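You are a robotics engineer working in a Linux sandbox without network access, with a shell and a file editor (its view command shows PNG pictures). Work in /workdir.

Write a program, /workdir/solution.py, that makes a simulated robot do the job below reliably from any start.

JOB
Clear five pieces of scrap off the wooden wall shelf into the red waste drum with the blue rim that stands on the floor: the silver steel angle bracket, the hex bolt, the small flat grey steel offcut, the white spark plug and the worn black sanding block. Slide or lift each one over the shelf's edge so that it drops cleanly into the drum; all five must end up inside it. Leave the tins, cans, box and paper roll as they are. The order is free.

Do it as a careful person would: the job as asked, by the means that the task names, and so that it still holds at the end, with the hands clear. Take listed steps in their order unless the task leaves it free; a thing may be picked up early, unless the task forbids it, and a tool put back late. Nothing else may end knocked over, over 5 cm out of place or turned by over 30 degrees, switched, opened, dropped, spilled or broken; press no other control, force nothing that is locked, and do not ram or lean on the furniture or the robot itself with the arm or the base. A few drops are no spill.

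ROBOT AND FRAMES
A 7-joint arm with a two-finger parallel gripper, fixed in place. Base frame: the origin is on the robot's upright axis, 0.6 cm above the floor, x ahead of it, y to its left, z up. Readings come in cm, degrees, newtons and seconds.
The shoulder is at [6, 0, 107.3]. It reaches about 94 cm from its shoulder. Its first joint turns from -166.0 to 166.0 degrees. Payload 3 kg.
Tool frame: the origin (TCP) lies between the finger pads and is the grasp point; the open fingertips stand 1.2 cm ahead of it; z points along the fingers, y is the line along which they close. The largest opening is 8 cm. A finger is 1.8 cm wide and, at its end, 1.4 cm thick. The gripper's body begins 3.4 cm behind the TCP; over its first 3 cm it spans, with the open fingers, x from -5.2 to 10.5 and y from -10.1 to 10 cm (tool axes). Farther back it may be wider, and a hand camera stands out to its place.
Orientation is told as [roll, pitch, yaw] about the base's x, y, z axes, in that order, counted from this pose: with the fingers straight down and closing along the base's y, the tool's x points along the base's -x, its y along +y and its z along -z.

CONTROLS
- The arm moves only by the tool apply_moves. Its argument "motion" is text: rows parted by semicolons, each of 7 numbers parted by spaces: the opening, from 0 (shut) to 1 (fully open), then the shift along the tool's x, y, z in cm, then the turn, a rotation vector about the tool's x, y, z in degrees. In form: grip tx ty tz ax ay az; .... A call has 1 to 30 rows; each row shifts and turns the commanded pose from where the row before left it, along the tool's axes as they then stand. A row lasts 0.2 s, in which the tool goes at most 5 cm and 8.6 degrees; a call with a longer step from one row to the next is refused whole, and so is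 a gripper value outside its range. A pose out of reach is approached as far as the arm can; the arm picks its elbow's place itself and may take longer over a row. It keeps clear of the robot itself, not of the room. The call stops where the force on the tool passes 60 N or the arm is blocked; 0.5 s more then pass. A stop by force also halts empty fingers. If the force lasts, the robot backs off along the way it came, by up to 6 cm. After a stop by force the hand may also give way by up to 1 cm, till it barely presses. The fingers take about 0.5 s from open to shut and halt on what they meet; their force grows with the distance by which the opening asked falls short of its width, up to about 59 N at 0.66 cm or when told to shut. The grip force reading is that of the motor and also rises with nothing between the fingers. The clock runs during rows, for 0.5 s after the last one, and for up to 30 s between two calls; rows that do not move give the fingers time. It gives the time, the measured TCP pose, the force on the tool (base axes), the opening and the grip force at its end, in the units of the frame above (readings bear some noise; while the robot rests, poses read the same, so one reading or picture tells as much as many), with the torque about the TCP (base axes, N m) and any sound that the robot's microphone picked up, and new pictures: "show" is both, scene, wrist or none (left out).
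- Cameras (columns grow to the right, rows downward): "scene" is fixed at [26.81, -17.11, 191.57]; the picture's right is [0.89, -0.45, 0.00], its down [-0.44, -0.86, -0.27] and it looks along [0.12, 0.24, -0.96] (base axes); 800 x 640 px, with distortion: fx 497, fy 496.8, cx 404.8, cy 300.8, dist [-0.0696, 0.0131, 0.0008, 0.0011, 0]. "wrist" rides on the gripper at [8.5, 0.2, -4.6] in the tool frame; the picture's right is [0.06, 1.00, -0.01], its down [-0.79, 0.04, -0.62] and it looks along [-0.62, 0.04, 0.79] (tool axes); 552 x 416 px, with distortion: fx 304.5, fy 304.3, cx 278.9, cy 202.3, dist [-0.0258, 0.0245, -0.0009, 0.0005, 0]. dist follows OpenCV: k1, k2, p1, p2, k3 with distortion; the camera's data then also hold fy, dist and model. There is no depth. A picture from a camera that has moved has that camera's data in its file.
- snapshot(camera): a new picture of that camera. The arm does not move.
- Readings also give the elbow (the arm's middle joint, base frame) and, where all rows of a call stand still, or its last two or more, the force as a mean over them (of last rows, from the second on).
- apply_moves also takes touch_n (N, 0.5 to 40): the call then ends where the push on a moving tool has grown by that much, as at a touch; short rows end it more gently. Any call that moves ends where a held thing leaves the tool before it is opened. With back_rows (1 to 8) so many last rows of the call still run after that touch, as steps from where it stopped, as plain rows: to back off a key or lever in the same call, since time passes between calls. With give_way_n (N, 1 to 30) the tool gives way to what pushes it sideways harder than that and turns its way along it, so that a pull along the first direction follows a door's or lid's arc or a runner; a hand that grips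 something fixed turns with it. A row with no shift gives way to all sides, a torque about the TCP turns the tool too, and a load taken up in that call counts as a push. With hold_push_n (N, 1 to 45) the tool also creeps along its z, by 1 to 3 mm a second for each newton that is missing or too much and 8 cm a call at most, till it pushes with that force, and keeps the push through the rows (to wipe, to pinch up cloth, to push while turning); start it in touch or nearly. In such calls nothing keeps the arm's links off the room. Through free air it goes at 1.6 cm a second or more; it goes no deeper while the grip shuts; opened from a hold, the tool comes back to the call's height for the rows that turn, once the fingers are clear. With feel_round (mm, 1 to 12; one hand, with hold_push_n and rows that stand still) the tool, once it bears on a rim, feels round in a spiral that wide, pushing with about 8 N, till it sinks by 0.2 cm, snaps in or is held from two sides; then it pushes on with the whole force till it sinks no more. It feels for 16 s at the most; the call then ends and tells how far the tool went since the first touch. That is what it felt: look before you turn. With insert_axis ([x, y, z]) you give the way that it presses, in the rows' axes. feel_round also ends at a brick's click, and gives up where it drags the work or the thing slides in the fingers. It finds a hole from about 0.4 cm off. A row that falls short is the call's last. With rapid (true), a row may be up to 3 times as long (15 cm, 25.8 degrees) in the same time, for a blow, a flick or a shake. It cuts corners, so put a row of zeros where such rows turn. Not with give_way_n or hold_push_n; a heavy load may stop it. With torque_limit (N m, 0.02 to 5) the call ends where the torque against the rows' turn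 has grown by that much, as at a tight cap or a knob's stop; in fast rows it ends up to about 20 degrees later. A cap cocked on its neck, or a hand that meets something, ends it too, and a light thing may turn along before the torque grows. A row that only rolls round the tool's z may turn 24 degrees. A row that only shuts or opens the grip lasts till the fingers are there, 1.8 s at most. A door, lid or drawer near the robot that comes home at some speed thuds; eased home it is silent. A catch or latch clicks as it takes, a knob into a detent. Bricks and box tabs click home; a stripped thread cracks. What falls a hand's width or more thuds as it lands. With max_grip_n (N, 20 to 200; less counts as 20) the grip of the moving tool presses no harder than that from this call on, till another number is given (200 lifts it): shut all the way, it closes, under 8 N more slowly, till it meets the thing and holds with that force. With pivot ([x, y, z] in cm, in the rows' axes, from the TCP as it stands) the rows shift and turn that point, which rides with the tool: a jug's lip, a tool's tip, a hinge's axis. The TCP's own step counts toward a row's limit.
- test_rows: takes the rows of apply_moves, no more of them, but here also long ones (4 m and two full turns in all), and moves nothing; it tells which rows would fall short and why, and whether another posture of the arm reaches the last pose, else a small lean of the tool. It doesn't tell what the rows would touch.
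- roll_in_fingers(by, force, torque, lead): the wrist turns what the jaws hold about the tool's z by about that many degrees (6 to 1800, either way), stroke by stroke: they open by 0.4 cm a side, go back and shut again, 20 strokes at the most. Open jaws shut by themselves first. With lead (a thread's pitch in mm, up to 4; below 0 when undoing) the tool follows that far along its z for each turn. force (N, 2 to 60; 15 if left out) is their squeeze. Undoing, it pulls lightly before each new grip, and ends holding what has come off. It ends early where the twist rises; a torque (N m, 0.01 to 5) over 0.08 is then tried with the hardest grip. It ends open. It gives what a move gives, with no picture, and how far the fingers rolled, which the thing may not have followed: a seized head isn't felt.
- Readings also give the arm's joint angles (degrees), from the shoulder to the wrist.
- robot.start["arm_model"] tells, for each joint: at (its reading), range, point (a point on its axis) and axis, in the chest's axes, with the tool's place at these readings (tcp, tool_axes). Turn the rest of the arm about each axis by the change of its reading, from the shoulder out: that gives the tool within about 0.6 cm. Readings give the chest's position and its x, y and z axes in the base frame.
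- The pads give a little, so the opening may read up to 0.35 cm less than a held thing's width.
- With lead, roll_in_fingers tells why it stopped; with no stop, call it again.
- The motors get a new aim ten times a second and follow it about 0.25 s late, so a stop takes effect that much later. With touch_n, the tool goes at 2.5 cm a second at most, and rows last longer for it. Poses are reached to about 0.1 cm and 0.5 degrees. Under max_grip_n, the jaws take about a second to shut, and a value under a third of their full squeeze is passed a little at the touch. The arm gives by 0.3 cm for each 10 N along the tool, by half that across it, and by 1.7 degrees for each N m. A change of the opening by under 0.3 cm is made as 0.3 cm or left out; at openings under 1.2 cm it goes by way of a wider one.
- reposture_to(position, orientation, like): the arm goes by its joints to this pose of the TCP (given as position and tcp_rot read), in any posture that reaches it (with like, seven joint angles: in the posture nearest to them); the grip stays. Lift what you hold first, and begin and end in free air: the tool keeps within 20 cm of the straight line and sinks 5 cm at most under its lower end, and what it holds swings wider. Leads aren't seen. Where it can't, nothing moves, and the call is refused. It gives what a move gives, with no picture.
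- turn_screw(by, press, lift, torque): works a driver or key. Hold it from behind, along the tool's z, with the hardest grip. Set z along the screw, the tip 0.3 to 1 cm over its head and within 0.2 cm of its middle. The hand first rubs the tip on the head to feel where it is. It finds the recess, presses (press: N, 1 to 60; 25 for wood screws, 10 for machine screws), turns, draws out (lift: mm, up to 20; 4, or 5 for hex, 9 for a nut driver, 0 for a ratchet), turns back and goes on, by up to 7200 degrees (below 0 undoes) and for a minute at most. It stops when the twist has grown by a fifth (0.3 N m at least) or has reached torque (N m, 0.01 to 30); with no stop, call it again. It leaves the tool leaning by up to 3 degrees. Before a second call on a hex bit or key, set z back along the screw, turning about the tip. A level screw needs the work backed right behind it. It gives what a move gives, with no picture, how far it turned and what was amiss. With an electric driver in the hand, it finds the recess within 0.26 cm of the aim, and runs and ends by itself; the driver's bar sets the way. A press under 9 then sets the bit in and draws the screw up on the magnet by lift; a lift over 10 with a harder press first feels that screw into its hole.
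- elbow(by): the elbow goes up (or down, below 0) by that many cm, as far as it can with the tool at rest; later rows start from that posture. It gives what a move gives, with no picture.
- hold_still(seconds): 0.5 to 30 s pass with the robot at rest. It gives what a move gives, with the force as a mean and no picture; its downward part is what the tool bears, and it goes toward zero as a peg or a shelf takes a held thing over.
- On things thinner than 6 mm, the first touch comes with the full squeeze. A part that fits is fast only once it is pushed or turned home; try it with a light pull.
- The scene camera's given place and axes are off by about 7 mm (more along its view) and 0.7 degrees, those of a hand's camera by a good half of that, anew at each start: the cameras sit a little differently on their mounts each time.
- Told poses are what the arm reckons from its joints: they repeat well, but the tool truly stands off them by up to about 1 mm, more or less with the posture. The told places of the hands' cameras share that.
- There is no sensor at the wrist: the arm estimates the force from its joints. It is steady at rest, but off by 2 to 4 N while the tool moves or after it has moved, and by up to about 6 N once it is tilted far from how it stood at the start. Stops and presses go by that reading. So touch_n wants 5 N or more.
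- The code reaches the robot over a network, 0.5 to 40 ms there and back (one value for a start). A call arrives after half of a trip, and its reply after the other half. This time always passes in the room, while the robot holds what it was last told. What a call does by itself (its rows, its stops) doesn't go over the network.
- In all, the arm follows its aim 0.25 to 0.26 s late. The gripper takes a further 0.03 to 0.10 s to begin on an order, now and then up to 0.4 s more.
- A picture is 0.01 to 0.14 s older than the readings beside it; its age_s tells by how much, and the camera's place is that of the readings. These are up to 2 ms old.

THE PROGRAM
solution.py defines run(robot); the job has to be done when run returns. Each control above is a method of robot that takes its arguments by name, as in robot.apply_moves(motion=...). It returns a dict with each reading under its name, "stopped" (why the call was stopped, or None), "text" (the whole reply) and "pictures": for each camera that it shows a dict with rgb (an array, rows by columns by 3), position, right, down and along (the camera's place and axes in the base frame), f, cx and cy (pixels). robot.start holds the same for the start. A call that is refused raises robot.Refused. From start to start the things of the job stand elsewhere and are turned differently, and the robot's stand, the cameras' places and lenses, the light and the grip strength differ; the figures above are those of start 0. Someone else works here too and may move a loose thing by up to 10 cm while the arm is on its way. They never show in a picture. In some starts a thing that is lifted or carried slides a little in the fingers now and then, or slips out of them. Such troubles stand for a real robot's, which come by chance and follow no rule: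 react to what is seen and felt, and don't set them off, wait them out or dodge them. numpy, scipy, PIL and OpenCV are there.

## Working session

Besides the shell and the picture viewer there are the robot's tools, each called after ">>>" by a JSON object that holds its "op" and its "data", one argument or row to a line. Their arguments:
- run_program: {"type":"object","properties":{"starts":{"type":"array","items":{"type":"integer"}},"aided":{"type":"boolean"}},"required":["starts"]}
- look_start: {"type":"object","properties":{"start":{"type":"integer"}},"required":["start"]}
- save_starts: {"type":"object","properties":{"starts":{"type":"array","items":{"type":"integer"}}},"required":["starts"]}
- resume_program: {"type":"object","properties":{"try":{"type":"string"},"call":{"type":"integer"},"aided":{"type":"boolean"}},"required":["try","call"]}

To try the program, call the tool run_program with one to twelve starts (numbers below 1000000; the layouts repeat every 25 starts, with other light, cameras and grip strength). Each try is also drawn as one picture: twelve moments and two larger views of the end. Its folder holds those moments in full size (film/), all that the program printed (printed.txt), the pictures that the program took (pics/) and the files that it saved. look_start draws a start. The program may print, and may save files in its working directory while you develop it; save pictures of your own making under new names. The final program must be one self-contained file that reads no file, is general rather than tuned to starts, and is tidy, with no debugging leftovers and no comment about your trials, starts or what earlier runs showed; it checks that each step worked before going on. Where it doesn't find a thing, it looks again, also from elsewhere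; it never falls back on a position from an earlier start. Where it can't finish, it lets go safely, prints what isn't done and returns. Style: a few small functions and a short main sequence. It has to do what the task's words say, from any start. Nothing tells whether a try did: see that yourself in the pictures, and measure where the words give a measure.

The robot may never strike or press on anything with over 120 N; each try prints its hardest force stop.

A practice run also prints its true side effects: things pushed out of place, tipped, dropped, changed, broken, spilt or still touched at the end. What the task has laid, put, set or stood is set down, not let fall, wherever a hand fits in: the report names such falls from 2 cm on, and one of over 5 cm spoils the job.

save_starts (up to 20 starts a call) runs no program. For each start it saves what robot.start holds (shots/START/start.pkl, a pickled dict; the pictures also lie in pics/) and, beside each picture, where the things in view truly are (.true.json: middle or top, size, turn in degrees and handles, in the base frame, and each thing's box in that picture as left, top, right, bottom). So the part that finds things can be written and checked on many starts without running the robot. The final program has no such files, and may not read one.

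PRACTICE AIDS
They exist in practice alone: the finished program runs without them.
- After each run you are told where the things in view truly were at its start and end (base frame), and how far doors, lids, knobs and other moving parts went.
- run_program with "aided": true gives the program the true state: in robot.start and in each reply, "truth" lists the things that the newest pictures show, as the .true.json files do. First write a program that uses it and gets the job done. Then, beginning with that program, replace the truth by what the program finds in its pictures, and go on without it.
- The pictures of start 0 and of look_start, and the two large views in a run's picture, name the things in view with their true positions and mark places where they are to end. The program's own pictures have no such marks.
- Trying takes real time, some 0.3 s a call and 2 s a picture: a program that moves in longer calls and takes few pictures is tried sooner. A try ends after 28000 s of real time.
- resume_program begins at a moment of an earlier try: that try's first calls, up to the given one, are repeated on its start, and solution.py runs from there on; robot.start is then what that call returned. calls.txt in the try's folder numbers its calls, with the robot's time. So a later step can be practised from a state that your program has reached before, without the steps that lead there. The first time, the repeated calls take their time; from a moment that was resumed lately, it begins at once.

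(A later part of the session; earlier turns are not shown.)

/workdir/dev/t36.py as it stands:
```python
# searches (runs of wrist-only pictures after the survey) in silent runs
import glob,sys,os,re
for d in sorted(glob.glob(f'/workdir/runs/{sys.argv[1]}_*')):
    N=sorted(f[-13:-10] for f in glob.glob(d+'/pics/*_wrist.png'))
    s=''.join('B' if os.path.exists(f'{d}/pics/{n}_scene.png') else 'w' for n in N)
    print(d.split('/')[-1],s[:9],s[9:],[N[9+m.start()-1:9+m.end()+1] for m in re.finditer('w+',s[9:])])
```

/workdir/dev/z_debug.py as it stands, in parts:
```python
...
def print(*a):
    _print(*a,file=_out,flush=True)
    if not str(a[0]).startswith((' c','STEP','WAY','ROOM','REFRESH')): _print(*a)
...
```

```bash
cd /workdir && cmp solution.py dev/final_069.py && echo same && wc solution.py
```

```text
same
 1332  8874 68431 solution.py
```

>>> {"op": "run_program", "data": {
  "starts": [160,161,162,163,164,165,166,167,168,169,170,171]
}}

```text
start 160: the program ran to its end; ended at 315 s after 135 calls; force stops 0; side effects: none; picture: runs/072_start160/film.png
truly, at the start (base frame, cm): steel bracket middle [84.7, 28.5, 94.4], turned -136.0 degrees; waste drum middle [69.0, 4.8, 28.4], turned -1.0 degrees; hex bolt middle [64.3, 24.8, 92.8], turned -24.0 degrees; steel offcut middle [68.1, 17.2, 92.1], turned -76.0 degrees; spark plug middle [52.4, 43.6, 92.7], turned -41.0 degrees; sanding block middle [23.3, 64.7, 93.6], turned -150.0 degrees; abrasive discs box middle [64.7, 44.3, 105.4], turned 3.0 degrees; primer can middle [76.9, 33.0, 101.9], turned 11.0 degrees; masking paper roll middle [91.8, 20.1, 127.9], turned -23.0 degrees
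truly, at the end (base frame, cm): steel bracket middle [78.6, 8.0, 4.8], turned 86.0 degrees; waste drum middle [69.0, 4.9, 28.4], turned -1.0 degrees; hex bolt middle [71.7, 15.0, 2.7], turned -123.0 degrees; steel offcut middle [68.6, 17.0, 0.8], turned -1.0 degrees; sanding block middle [67.0, 3.8, 2.4], turned 139.0 degrees; primer can middle [76.9, 33.0, 101.9], turned 11.0 degrees; masking paper roll middle [91.8, 20.1, 127.9], turned -23.0 degrees; abrasive discs box middle [64.7, 44.3, 105.4], turned 3.0 degrees

start 161: the program ran to its end; ended at 319 s after 125 calls; force stops 0; side effects: none; picture: runs/072_start161/film.png
truly, at the start (base frame, cm): steel bracket middle [76.6, 0.6, 93.9], turned -30.0 degrees; waste drum middle [39.2, -29.2, 26.3], turned 151.0 degrees; hex bolt middle [57.2, 22.1, 92.3], turned -62.0 degrees; steel offcut middle [59.0, 15.1, 91.5], turned -83.0 degrees; spark plug middle [40.4, 32.9, 92.2], turned -44.0 degrees; sanding block middle [20.3, 62.0, 93.1], turned 30.0 degrees; masking paper roll middle [85.1, 21.3, 127.4], turned -72.0 degrees
truly, at the end (base frame, cm): steel bracket middle [37.5, -38.4, 2.6], turned 140.0 degrees; waste drum middle [39.2, -29.2, 26.3], turned 151.0 degrees; hex bolt middle [23.0, -25.4, 1.1], turned -12.0 degrees; steel offcut middle [52.4, -19.1, 0.3], turned 129.0 degrees; spark plug middle [43.9, -29.3, 0.9], turned -166.0 degrees; sanding block middle [35.0, -22.8, 1.8], turned -165.0 degrees

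start 162: the program ran to its end; ended at 306 s after 128 calls; force stops 0; side effects: none; picture: runs/072_start162/film.png
truly, at the start (base frame, cm): steel bracket middle [77.7, 0.8, 93.9], turned -169.0 degrees; waste drum middle [40.5, -18.0, 30.8], turned -33.0 degrees; hex bolt middle [58.0, 17.9, 92.3], turned -38.0 degrees; steel offcut middle [34.9, 34.5, 91.6], turned 168.0 degrees; spark plug middle [41.7, 29.1, 92.2], turned -44.0 degrees; sanding block middle [21.9, 53.0, 93.1], turned -58.0 degrees; seam sealer tin middle [40.5, 43.2, 98.4], turned -73.0 degrees; cavity wax can middle [53.5, 43.4, 101.4], turned 3.0 degrees; abrasive discs box middle [60.7, 32.2, 104.9], turned -78.0 degrees; zinc spray can middle [31.6, 57.5, 101.4], turned 18.0 degrees; combination spanner middle [45.1, 62.8, 127.4], turned 46.0 degrees; combination spanner middle [41.2, 66.7, 127.9], turned -133.0 degrees; combination spanner middle [37.3, 70.5, 128.4], turned -136.0 degrees; primer can middle [73.4, 31.1, 101.4], turned -22.0 degrees; combination spanner middle [33.4, 74.4, 128.9], turned 137.0 degrees
truly, at the end (base frame, cm): steel bracket middle [45.8, -22.1, 2.8], turned 136.0 degrees; waste drum middle [40.5, -18.0, 30.8], turned -33.0 degrees; hex bolt middle [35.1, -21.0, 1.2], turned -42.0 degrees; steel offcut middle [41.7, -24.2, 0.5], turned 90.0 degrees; spark plug middle [51.1, -18.7, 1.1], turned 3.0 degrees; sanding block middle [38.1, -9.2, 2.0], turned 122.0 degrees

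start 163: the program ran to its end; ended at 341 s after 137 calls; force stops 0; side effects: none; picture: runs/072_start163/film.png
truly, at the start (base frame, cm): steel bracket middle [90.9, 0.7, 95.2], turned 84.0 degrees; waste drum middle [40.9, -18.8, 31.1], turned -68.0 degrees; hex bolt middle [71.1, 15.8, 93.6], turned -38.0 degrees; steel offcut middle [89.5, 19.4, 92.9], turned -110.0 degrees; spark plug middle [55.3, 30.1, 93.5], turned -49.0 degrees; sanding block middle [34.2, 60.7, 94.4], turned -147.0 degrees
truly, at the end (base frame, cm): steel bracket middle [31.6, -19.5, 4.1], turned 93.0 degrees; waste drum middle [40.9, -18.8, 31.1], turned -68.0 degrees; hex bolt middle [41.2, -33.1, 3.7], turned 170.0 degrees; steel offcut middle [47.9, -21.6, 1.7], turned -110.0 degrees; spark plug middle [52.1, -22.4, 2.4], turned 8.0 degrees; sanding block middle [42.9, -16.9, 3.3], turned 24.0 degrees

start 164: the program ran to its end; ended at 332 s after 142 calls; force stops 0; side effects: none; picture: runs/072_start164/film.png
truly, at the start (base frame, cm): steel bracket middle [82.5, 0.6, 94.3], turned 78.0 degrees; waste drum middle [50.8, -19.7, 28.6], turned -54.0 degrees; hex bolt middle [65.0, 23.6, 92.7], turned -62.0 degrees; steel offcut middle [79.8, 24.7, 92.0], turned -58.0 degrees; spark plug middle [48.7, 35.2, 92.6], turned -49.0 degrees; sanding block middle [31.1, 66.0, 93.5], turned 74.0 degrees; seam sealer tin middle [48.5, 47.1, 98.8], turned -8.0 degrees; primer can middle [75.6, 30.7, 101.8], turned -61.0 degrees; cavity wax can middle [60.3, 45.8, 101.8], turned -18.0 degrees; abrasive discs box middle [71.1, 41.8, 105.3], turned -38.0 degrees
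truly, at the end (base frame, cm): steel bracket middle [38.0, -20.6, 2.8], turned 49.0 degrees; waste drum middle [50.8, -19.7, 28.6], turned -54.0 degrees; hex bolt middle [43.2, -29.0, 1.5], turned -146.0 degrees; steel offcut middle [53.1, -8.1, 0.8], turned -64.0 degrees; spark plug middle [49.5, -28.1, 1.4], turned 13.0 degrees; sanding block middle [60.0, -18.7, 2.3], turned 3.0 degrees

start 165: the program ran to its end; ended at 324 s after 119 calls; force stops 0; side effects: none; picture: runs/072_start165/film.png
truly, at the start (base frame, cm): steel bracket middle [94.0, 6.0, 94.9], turned -174.0 degrees; waste drum middle [42.4, -24.0, 27.3], turned -145.0 degrees; hex bolt middle [77.4, 2.9, 93.3], turned -35.0 degrees; steel offcut middle [73.6, 12.8, 92.6], turned 104.0 degrees; spark plug middle [58.7, 14.8, 93.2], turned -42.0 degrees; sanding block middle [37.7, 43.6, 94.1], turned -140.0 degrees
truly, at the end (base frame, cm): steel bracket middle [54.3, -22.3, 1.5], turned 109.0 degrees; waste drum middle [42.4, -24.0, 27.3], turned -145.0 degrees; hex bolt middle [50.9, -24.5, 2.0], turned -96.0 degrees; steel offcut middle [42.3, -18.1, 1.3], turned -96.0 degrees; spark plug middle [57.2, -19.1, 2.0], turned 16.0 degrees; sanding block middle [39.0, -25.1, 2.9], turned 121.0 degrees

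start 166: the program ran to its end; ended at 351 s after 152 calls; force stops 0; side effects: none; picture: runs/072_start166/film.png
truly, at the start (base frame, cm): steel bracket middle [82.2, 10.9, 95.3], turned 96.0 degrees; waste drum middle [44.5, 10.4, 32.0], turned 45.0 degrees; hex bolt middle [66.6, 23.9, 93.7], turned -55.0 degrees; steel offcut middle [62.9, 20.7, 93.0], turned 100.0 degrees; spark plug middle [56.1, 41.6, 93.6], turned -46.0 degrees; sanding block middle [30.0, 70.7, 94.5], turned 150.0 degrees; abrasive discs box middle [73.0, 43.6, 106.3], turned -45.0 degrees
truly, at the end (base frame, cm): steel bracket middle [35.1, 3.9, 4.2], turned 145.0 degrees; waste drum middle [44.4, 10.4, 32.0], turned 45.0 degrees; hex bolt middle [31.4, 15.2, 2.5], turned -70.0 degrees; steel offcut middle [49.4, 17.7, 1.8], turned -51.0 degrees; spark plug middle [37.9, 10.7, 2.5], turned -144.0 degrees; sanding block middle [50.6, 11.4, 3.4], turned -7.0 degrees; abrasive discs box middle [73.0, 43.6, 106.3], turned -45.0 degrees; primer can middle [81.1, 36.8, 102.8], turned -80.0 degrees; seam sealer tin middle [51.4, 53.9, 99.8], turned -96.0 degrees; cavity wax can middle [65.9, 52.4, 102.8], turned -5.0 degrees

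start 167: the program ran to its end; ended at 340 s after 149 calls; force stops 0; side effects: none; picture: runs/072_start167/film.png
truly, at the start (base frame, cm): steel bracket middle [56.7, -61.9, 94.9], turned 108.0 degrees; waste drum middle [32.5, -45.1, 28.2], turned 107.0 degrees; hex bolt middle [56.6, -38.4, 93.3], turned -80.0 degrees; steel offcut middle [49.7, -50.2, 92.6], turned -103.0 degrees; spark plug middle [63.5, -18.0, 93.2], turned -97.0 degrees; sanding block middle [76.9, 17.4, 94.1], turned 98.0 degrees; seam sealer tin middle [64.4, -8.9, 99.4], turned -91.0 degrees; zinc spray can middle [71.7, 3.0, 102.4], turned -62.0 degrees; cavity wax can middle [76.4, -16.1, 102.4], turned -145.0 degrees; combination spanner middle [83.7, 0.6, 128.4], turned -6.0 degrees; abrasive discs box middle [69.7, -27.9, 105.9], turned -78.0 degrees; combination spanner middle [84.4, 6.0, 128.9], turned 175.0 degrees; combination spanner middle [85.0, 11.5, 129.4], turned 172.0 degrees; combination spanner middle [85.6, 17.0, 129.9], turned 85.0 degrees; stone chip tin middle [67.6, 36.3, 95.9], turned -140.0 degrees; combination spanner middle [86.3, 22.4, 130.4], turned -97.0 degrees
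truly, at the end (base frame, cm): steel bracket middle [37.0, -48.0, 3.7], turned 100.0 degrees; waste drum middle [32.5, -45.2, 28.2], turned 107.0 degrees; hex bolt middle [29.9, -57.0, 2.1], turned 95.0 degrees; steel offcut middle [22.5, -40.0, 1.4], turned 114.0 degrees; spark plug middle [37.2, -55.0, 2.3], turned -146.0 degrees; sanding block middle [30.4, -45.8, 5.1], turned 9.0 degrees; primer can middle [71.5, -38.9, 102.4], turned -108.0 degrees; abrasive discs box middle [69.7, -27.9, 105.9], turned -78.0 degrees; masking paper roll middle [71.3, -64.4, 128.4], turned -73.0 degrees

start 168: the program ran to its end; ended at 369 s after 163 calls; force stops 0; side effects: none; picture: runs/072_start168/film.png
truly, at the start (base frame, cm): steel bracket middle [58.7, 21.8, 93.5], turned -132.0 degrees; waste drum middle [47.2, 0.2, 27.3], turned -75.0 degrees; hex bolt middle [66.7, 19.3, 91.9], turned -52.0 degrees; steel offcut middle [73.1, 23.3, 91.2], turned -150.0 degrees; spark plug middle [50.5, 31.4, 91.8], turned -50.0 degrees; sanding block middle [39.5, 70.9, 92.7], turned 117.0 degrees
truly, at the end (base frame, cm): steel bracket middle [47.5, -2.2, 2.3], turned 57.0 degrees; waste drum middle [47.2, 0.2, 27.3], turned -75.0 degrees; hex bolt middle [35.4, 8.6, 0.7], turned -168.0 degrees; steel offcut middle [40.4, -13.4, -0.1], turned 97.0 degrees; spark plug middle [40.0, 11.6, 0.6], turned -46.0 degrees; sanding block middle [54.3, -8.6, 1.5], turned 53.0 degrees; primer can middle [80.7, 26.9, 101.0], turned -53.0 degrees; abrasive discs box middle [72.0, 36.1, 104.5], turned -34.0 degrees; seam sealer tin middle [47.8, 43.3, 98.0], turned -90.0 degrees; cavity wax can middle [62.9, 44.3, 101.0], turned -84.0 degrees

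start 169: the program ran to its end; ended at 396 s after 175 calls; force stops 0; side effects: none; picture: runs/072_start169/film.png
truly, at the start (base frame, cm): steel bracket middle [85.8, -1.5, 94.9], turned 167.0 degrees; waste drum middle [38.0, -22.8, 28.2], turned -180.0 degrees; hex bolt middle [71.9, 10.1, 93.3], turned -34.0 degrees; steel offcut middle [73.3, 19.8, 92.6], turned 74.0 degrees; spark plug middle [56.5, 25.0, 93.2], turned -53.0 degrees; sanding block middle [35.0, 54.8, 94.1], turned -96.0 degrees; primer can middle [81.4, 19.3, 102.4], turned -9.0 degrees; seam sealer tin middle [55.3, 35.3, 99.4], turned -81.0 degrees; cavity wax can middle [69.6, 34.9, 102.4], turned 0.0 degrees; abrasive discs box middle [79.7, 31.1, 105.9], turned -48.0 degrees
truly, at the end (base frame, cm): steel bracket middle [34.7, -30.6, 8.2], turned -123.0 degrees; waste drum middle [38.0, -22.8, 28.2], turned -180.0 degrees; hex bolt middle [37.8, -32.5, 2.1], turned 173.0 degrees; steel offcut middle [34.2, -23.3, 1.4], turned 85.0 degrees; spark plug middle [51.8, -18.8, 2.0], turned 8.0 degrees; sanding block middle [40.0, -20.1, 2.9], turned 80.0 degrees

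start 170: the program ran to its end; ended at 364 s after 151 calls; force stops 0; side effects: none; picture: runs/072_start170/film.png
truly, at the start (base frame, cm): steel bracket middle [75.0, 8.5, 95.2], turned 3.0 degrees; waste drum middle [48.8, -7.5, 28.1], turned 29.0 degrees; hex bolt middle [61.5, 20.0, 93.6], turned -43.0 degrees; steel offcut middle [69.1, 23.0, 92.9], turned -82.0 degrees; spark plug middle [46.5, 33.9, 93.5], turned -49.0 degrees; sanding block middle [35.2, 71.0, 94.4], turned 14.0 degrees; seam sealer tin middle [48.3, 50.0, 99.7], turned -51.0 degrees; zinc spray can middle [38.5, 59.6, 102.7], turned -16.0 degrees; combination spanner middle [52.8, 67.1, 128.7], turned 41.0 degrees; cavity wax can middle [62.0, 52.6, 102.7], turned -81.0 degrees; abrasive discs box middle [69.1, 40.1, 106.2], turned -37.0 degrees
truly, at the end (base frame, cm): steel bracket middle [43.2, 0.1, 1.8], turned -115.0 degrees; waste drum middle [48.8, -7.5, 28.1], turned 29.0 degrees; hex bolt middle [36.8, -7.7, 2.4], turned 122.0 degrees; steel offcut middle [45.4, -17.0, 1.6], turned -35.0 degrees; spark plug middle [61.3, -1.1, 2.3], turned -146.0 degrees; sanding block middle [57.7, -3.5, 4.1], turned -80.0 degrees; primer can middle [74.6, 30.1, 102.7], turned -65.0 degrees

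start 171: the program ran to its end; ended at 311 s after 144 calls; force stops 0; side effects: none; picture: runs/072_start171/film.png
truly, at the start (base frame, cm): steel bracket middle [78.1, 6.2, 93.8], turned 136.0 degrees; waste drum middle [60.0, 9.5, 26.2], turned 172.0 degrees; hex bolt middle [65.4, 16.7, 92.2], turned -56.0 degrees; steel offcut middle [55.8, 23.2, 91.4], turned -94.0 degrees; spark plug middle [55.2, 35.2, 92.1], turned -50.0 degrees; sanding block middle [26.0, 62.3, 93.0], turned 18.0 degrees; abrasive discs box middle [69.4, 33.7, 104.8], turned -58.0 degrees
truly, at the end (base frame, cm): steel bracket middle [56.2, 10.6, 2.5], turned -82.0 degrees; waste drum middle [60.0, 9.5, 26.2], turned 172.0 degrees; hex bolt middle [70.6, 17.5, 0.9], turned 150.0 degrees; steel offcut middle [63.2, 17.3, 0.2], turned 42.0 degrees; spark plug middle [68.4, 11.2, 0.8], turned 52.0 degrees; sanding block middle [60.6, 13.4, 2.6], turned -19.0 degrees; primer can middle [79.2, 23.3, 101.3], turned -30.0 degrees; abrasive discs box middle [69.4, 33.7, 104.8], turned -58.0 degrees; cavity wax can middle [66.5, 44.3, 101.3], turned -12.0 degrees; seam sealer tin middle [53.1, 46.2, 98.3], turned -70.0 degrees; masking paper roll middle [92.5, 11.1, 127.3], turned -50.0 degrees
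```

```bash
cd /workdir; for d in runs/072_start*; do echo "$d: [$(cat $d/printed.txt)]"; done; python dev/t36.py 072; echo; cat dev/probe_drum.py; for t in 072_start160 069_start148 069_start153 057_start142; do tail -n 2 runs/$t/calls.txt | cut -c1-200; done
```

```text
runs/072_start160: []
runs/072_start161: []
runs/072_start162: []
runs/072_start163: []
runs/072_start164: []
runs/072_start165: []
runs/072_start166: []
runs/072_start167: []
runs/072_start168: []
runs/072_start169: []
runs/072_start170: []
runs/072_start171: []
072_start160 BBwBwBwBw BBBBBBBBBB []
072_start161 BBwBwBwBw BBBBBBBBBB []
072_start162 BBwBwBwBw BBBBBBBBBBB []
072_start163 BBwBwBwBw BBBBBBBBBBBB []
072_start164 BBwBwBwBw BBBBBBBBBBBB []
072_start165 BBwBwBwBw BBBBBBBBBB []
072_start166 BBwBwBwBw BBBBBBwwBBBBBB [['086', '099', '102', '106']]
072_start167 BBwBwBwBw BBBBBBBBBBBBB []
072_start168 BBwBwBwBw BwwBwwBBBBBBBBBB [['032', '044', '048', '054'], ['054', '068', '070', '075']]
072_start169 BBwBwBwBw BBBBBBBBwwBBBBBwwBB [['107', '119', '121', '126'], ['165', '174', '177', '181']]
072_start170 BBwBwBwBw BBBBBBBBBBBBB []
072_start171 BBwBwBwBw BBBBBBBBBB []

def run(robot):
    for _ in range(2):
        r = robot.apply_moves(motion=";".join(["1 -0.62 0 0.79 0 0 0"] * 15), touch_n=10, show="wrist")
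        print([(t["name"], t["centre"]) for t in r["truth"] if "offcut" in t["name"]])
134 313.6 s apply_moves
135 315.2 s apply_moves
167 370.1 s apply_moves
168 371.6 s apply_moves
202 478.0 s apply_moves
203 479.2 s apply_moves
142 337.8 s apply_moves
143 339.1 s apply_moves
```

View /workdir/runs/072_start160/film.png

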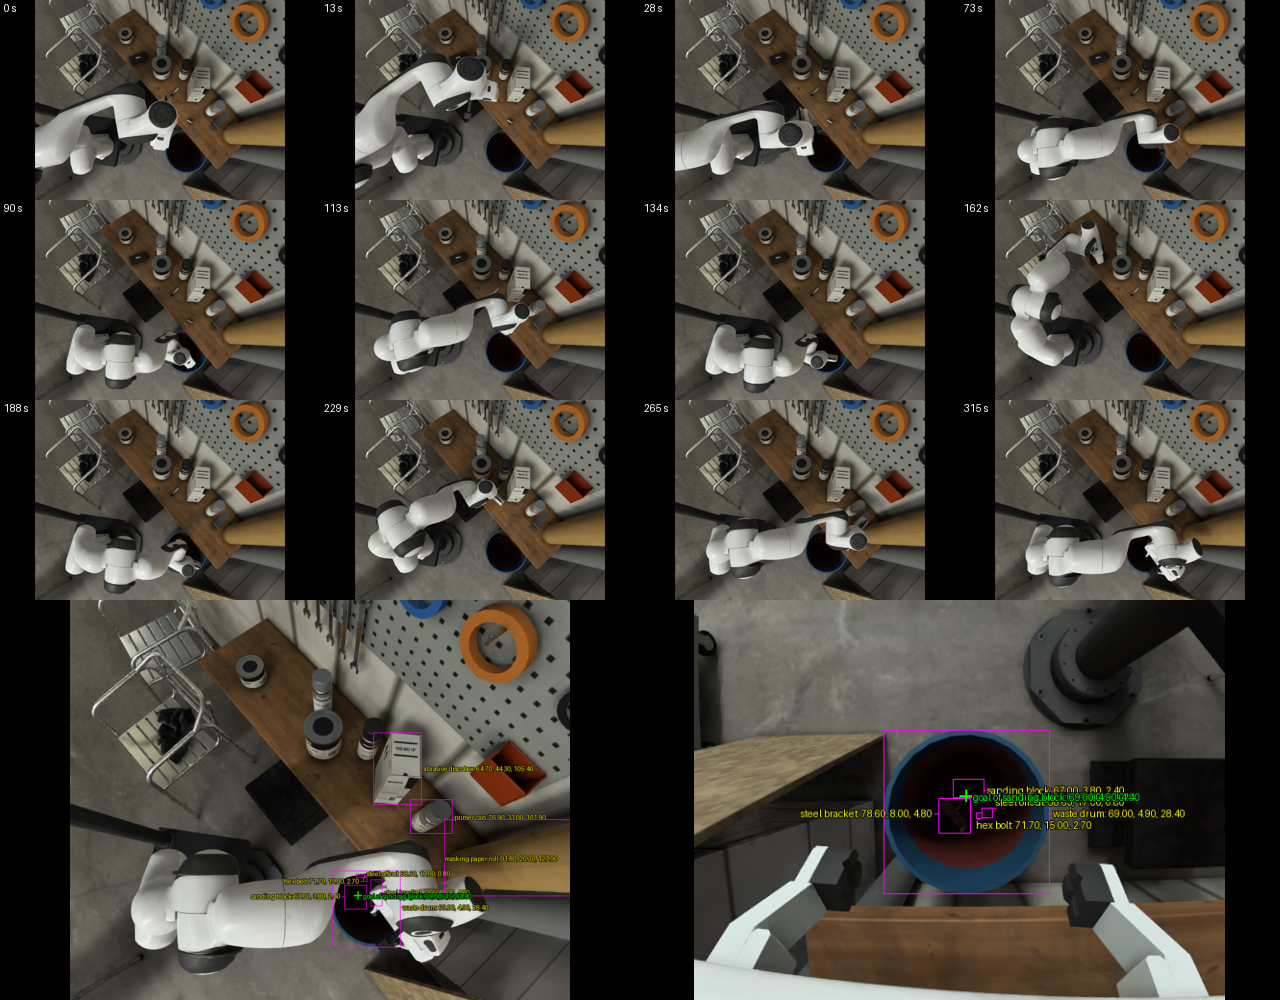

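```bash
cd /workdir && cat > dev/probe_drum.py <<'EOF'
def run(robot):
    for _ in range(2):
        r = robot.apply_moves(motion=";".join(["1 -0.62 0 0.79 0 0 0"] * 15), touch_n=10, show="wrist")
        print([(t["name"], t["centre"]) for t in r["truth"]
               if any(k in t["name"] for k in ("offcut", "bolt", "plug", "block", "bracket", "drum"))])
EOF
cp dev/probe_drum.py solution.py
```

```text
(no output)
```

>>> {"op": "resume_program", "data": {
  "try": "072_start160",
  "call": 135,
  "aided": true
}}

```text
start 160: the program ran to its end; ended at 324 s after 2 calls; force stops 0; side effects: none; picture: runs/073_start160/film.png
truly, at the start (base frame, cm): steel bracket middle [84.7, 28.5, 94.4], turned -136.0 degrees; waste drum middle [69.0, 4.8, 28.4], turned -1.0 degrees; hex bolt middle [64.3, 24.8, 92.8], turned -24.0 degrees; steel offcut middle [68.1, 17.2, 92.1], turned -76.0 degrees; spark plug middle [52.4, 43.6, 92.7], turned -41.0 degrees; sanding block middle [23.3, 64.7, 93.6], turned -150.0 degrees; abrasive discs box middle [64.7, 44.3, 105.4], turned 3.0 degrees; primer can middle [76.9, 33.0, 101.9], turned 11.0 degrees; masking paper roll middle [91.8, 20.1, 127.9], turned -23.0 degrees
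truly, at the end (base frame, cm): steel bracket middle [78.6, 8.0, 4.8], turned 86.0 degrees; waste drum middle [69.0, 4.9, 28.4], turned -1.0 degrees; hex bolt middle [71.7, 15.0, 2.7], turned -123.0 degrees; steel offcut middle [68.6, 17.0, 0.8], turned -1.0 degrees; spark plug middle [78.3, 7.0, 1.5], turned -86.0 degrees; sanding block middle [67.0, 3.8, 2.4], turned 139.0 degrees; primer can middle [76.9, 33.0, 101.9], turned 11.0 degrees
[('steel bracket', [78.6, 8.0, 4.8]), ('waste drum', [69.0, 4.9, 28.4]), ('hex bolt', [71.7, 15.0, 2.7]), ('steel offcut', [68.6, 17.0, 0.8]), ('spark plug', [78.3, 7.0, 1.5]), ('sanding block', [67.0, 3.8, 2.4])]
[('steel bracket', [78.6, 8.0, 4.8]), ('waste drum', [69.0, 4.9, 28.4]), ('hex bolt', [71.7, 15.0, 2.7]), ('steel offcut', [68.6, 17.0, 0.8]), ('spark plug', [78.3, 7.0, 1.5]), ('sanding block', [67.0, 3.8, 2.4])]
```

>>> {"op": "resume_program", "data": {
  "try": "069_start148",
  "call": 168,
  "aided": true
}}

```text
start 148: the program ran to its end; ended at 385 s after 2 calls; force stops 0; side effects: none; picture: runs/074_start148/film.png
truly, at the start (base frame, cm): steel bracket middle [77.8, 11.2, 95.1], turned 43.0 degrees; waste drum middle [44.1, 2.3, 27.7], turned 50.0 degrees; hex bolt middle [58.7, 24.6, 93.4], turned -47.0 degrees; steel offcut middle [69.1, 14.4, 92.8], turned -161.0 degrees; spark plug middle [47.5, 41.4, 93.4], turned -40.0 degrees; sanding block middle [23.7, 58.0, 94.3], turned 159.0 degrees; abrasive discs box middle [59.1, 41.5, 106.1], turned -15.0 degrees; primer can middle [69.8, 32.9, 102.6], turned -39.0 degrees; seam sealer tin middle [37.5, 50.7, 99.6], turned -44.0 degrees; cavity wax can middle [52.2, 52.0, 102.6], turned -80.0 degrees; masking tape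 roll middle [65.6, 47.9, 152.7], turned -41.0 degrees; combination spanner middle [43.2, 68.7, 128.6], turned 50.0 degrees
truly, at the end (base frame, cm): steel bracket middle [48.1, 1.6, 3.6], turned -104.0 degrees; waste drum middle [44.2, 2.3, 27.7], turned 50.0 degrees; hex bolt middle [48.1, -2.0, 3.2], turned -25.0 degrees; steel offcut middle [57.9, 5.0, 1.5], turned -132.0 degrees; spark plug middle [54.4, -0.1, 2.2], turned -45.0 degrees; sanding block middle [40.2, 4.8, 3.1], turned 90.0 degrees; primer can middle [69.8, 32.9, 102.6], turned -39.0 degrees
[('steel bracket', [48.1, 1.6, 3.6]), ('waste drum', [44.2, 2.3, 27.7]), ('hex bolt', [48.1, -2.0, 3.2]), ('steel offcut', [57.9, 5.0, 1.5]), ('spark plug', [54.4, -0.1, 2.2]), ('sanding block', [40.2, 4.8, 3.1])]
[('steel bracket', [48.1, 1.6, 3.6]), ('waste drum', [44.2, 2.3, 27.7]), ('hex bolt', [48.1, -2.0, 3.2]), ('steel offcut', [57.9, 5.0, 1.5]), ('spark plug', [54.4, -0.1, 2.2]), ('sanding block', [40.2, 4.8, 3.1])]
```

>>> {"op": "resume_program", "data": {
  "try": "069_start153",
  "call": 203,
  "aided": true
}}

```text
start 153: the program ran to its end; ended at 492 s after 2 calls; force stops 0; side effects: none; picture: runs/075_start153/film.png
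truly, at the start (base frame, cm): steel bracket middle [73.5, -40.7, 94.6], turned -7.0 degrees; waste drum middle [26.5, -43.5, 29.0], turned -59.0 degrees; hex bolt middle [61.8, -28.9, 92.9], turned -79.0 degrees; steel offcut middle [73.1, -33.6, 92.2], turned -41.0 degrees; spark plug middle [67.3, -8.5, 92.9], turned -87.0 degrees; sanding block middle [80.6, 31.5, 93.8], turned -169.0 degrees; seam sealer tin middle [63.8, 4.2, 99.1], turned -133.0 degrees; abrasive discs box middle [79.5, -17.4, 105.6], turned -87.0 degrees; cavity wax can middle [78.5, -1.5, 102.1], turned -126.0 degrees; primer can middle [82.3, -29.5, 102.1], turned -113.0 degrees
truly, at the end (base frame, cm): steel bracket middle [22.7, -50.3, 1.2], turned -67.0 degrees; waste drum middle [26.5, -43.5, 29.0], turned -59.0 degrees; hex bolt middle [20.4, -30.5, 1.7], turned -162.0 degrees; spark plug middle [39.6, -36.2, 1.7], turned 38.0 degrees; sanding block middle [25.2, -37.8, 2.9], turned 105.0 degrees
[('steel bracket', [22.7, -50.3, 1.2]), ('waste drum', [26.5, -43.5, 29.0]), ('hex bolt', [20.4, -30.5, 1.7]), ('steel offcut', [24.9, -35.2, 1.0]), ('spark plug', [39.6, -36.2, 1.7]), ('sanding block', [25.2, -37.8, 2.9])]
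[('steel bracket', [22.7, -50.3, 1.2]), ('waste drum', [26.5, -43.5, 29.0]), ('hex bolt', [20.4, -30.5, 1.7]), ('steel offcut', [24.9, -35.2, 1.0]), ('spark plug', [39.6, -36.2, 1.7]), ('sanding block', [25.2, -37.8, 2.9])]
```

>>> {"op": "resume_program", "data": {
  "try": "057_start142",
  "call": 143,
  "aided": true
}}

```text
start 142: the program ran to its end; ended at 348 s after 2 calls; force stops 0; side effects: none; picture: runs/076_start142/film.png
truly, at the start (base frame, cm): steel bracket middle [56.7, -61.9, 94.9], turned 108.0 degrees; waste drum middle [32.5, -45.1, 28.2], turned 107.0 degrees; hex bolt middle [56.6, -38.4, 93.3], turned -80.0 degrees; steel offcut middle [49.7, -50.2, 92.6], turned -103.0 degrees; spark plug middle [63.4, -18.0, 93.2], turned -96.0 degrees; sanding block middle [76.9, 17.4, 94.1], turned 98.0 degrees
truly, at the end (base frame, cm): steel bracket middle [32.3, -39.7, 3.7], turned -36.0 degrees; waste drum middle [32.5, -45.1, 28.2], turned 107.0 degrees; steel offcut middle [17.7, -43.6, 1.4], turned -134.0 degrees; spark plug middle [39.4, -35.1, 2.0], turned -74.0 degrees; sanding block middle [23.0, -45.1, 4.2], turned 106.0 degrees; primer can middle [71.5, -38.9, 102.4], turned -108.0 degrees; abrasive discs box middle [69.7, -27.9, 105.9], turned -78.0 degrees
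[('steel bracket', [32.3, -39.7, 3.7]), ('waste drum', [32.5, -45.1, 28.2]), ('hex bolt', [21.2, -42.4, 2.1]), ('steel offcut', [17.7, -43.6, 1.4]), ('spark plug', [39.4, -35.1, 2.0]), ('sanding block', [23.0, -45.1, 4.2])]
[('steel bracket', [32.3, -39.7, 3.7]), ('waste drum', [32.5, -45.1, 28.2]), ('hex bolt', [21.2, -42.4, 2.1]), ('steel offcut', [17.7, -43.6, 1.4]), ('spark plug', [39.4, -35.1, 2.0]), ('sanding block', [23.0, -45.1, 4.2])]
```

```bash
cd /workdir && cp dev/final_069.py solution.py && cmp solution.py dev/final_069.py && echo restored
```

```text
restored
```

```bash
cd /workdir && cat dev/ws.py | head -30; python - <<'EOF'
import glob, os
from PIL import Image, ImageDraw
ev=[("166",86,106),("168",32,54),("168",54,75),("169",107,126),("169",165,181)]
rows=[]
for s,a,b in ev:
    fs=sorted(f for f in glob.glob(f"runs/072_start{s}/pics/*wrist*.png") if a<=int(os.path.basename(f)[:3])<=b)
    rows.append((s,fs))
W,H=368,277
n=max(len(f) for _,f in rows)
im=Image.new("RGB",(W*n,H*len(rows)))
for j,(s,fs) in enumerate(rows):
    for i,f in enumerate(fs):
        t=Image.open(f).convert("RGB").resize((W,H)); ImageDraw.Draw(t).text((4,4),s+" "+os.path.basename(f),fill=(255,255,0)); im.paste(t,(i*W,j*H))
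im.save("dev/sheet072.png"); print(im.size)
EOF
sed -n 80,102p runs/072_start166/calls.txt | cut -c1-160
```

```text
import sys,glob
from PIL import Image, ImageDraw
run,a,b,n=sys.argv[1],int(sys.argv[2]),int(sys.argv[3]),int(sys.argv[4])
F=sorted(glob.glob(f'/workdir/runs/{run}/pics/*_wrist.png'))[a:b]
w=1500//n; h=w*416//552
W=Image.new('RGB',(n*w,((len(F)+n-1)//n)*h))
for i,f in enumerate(F):
    im=Image.open(f).resize((w,h)); ImageDraw.Draw(im).text((3,3),f[-13:-10],fill=(255,255,0)); W.paste(im,(i%n*w,i//n*h))
W.save(sys.argv[5])
(1472, 1385)
80 193.6 s apply_moves
81 194.3 s apply_moves
82 195.4 s apply_moves
83 197.4 s reposture_to
84 198.8 s reposture_to
85 199.8 s apply_moves
86 201.6 s reposture_to
87 202.6 s apply_moves
88 204.1 s reposture_to
89 206.4 s reposture_to
90 207.6 s apply_moves
91 208.5 s apply_moves
92 211.6 s apply_moves
93 213.4 s apply_moves
94 216.1 s apply_moves
95 218.6 s apply_moves
96 220.4 s apply_moves
97 221.7 s reposture_to
98 223.0 s reposture_to
99 224.1 s reposture_to
100 225.2 s reposture_to
101 226.1 s apply_moves
102 239.7 s apply_moves
```

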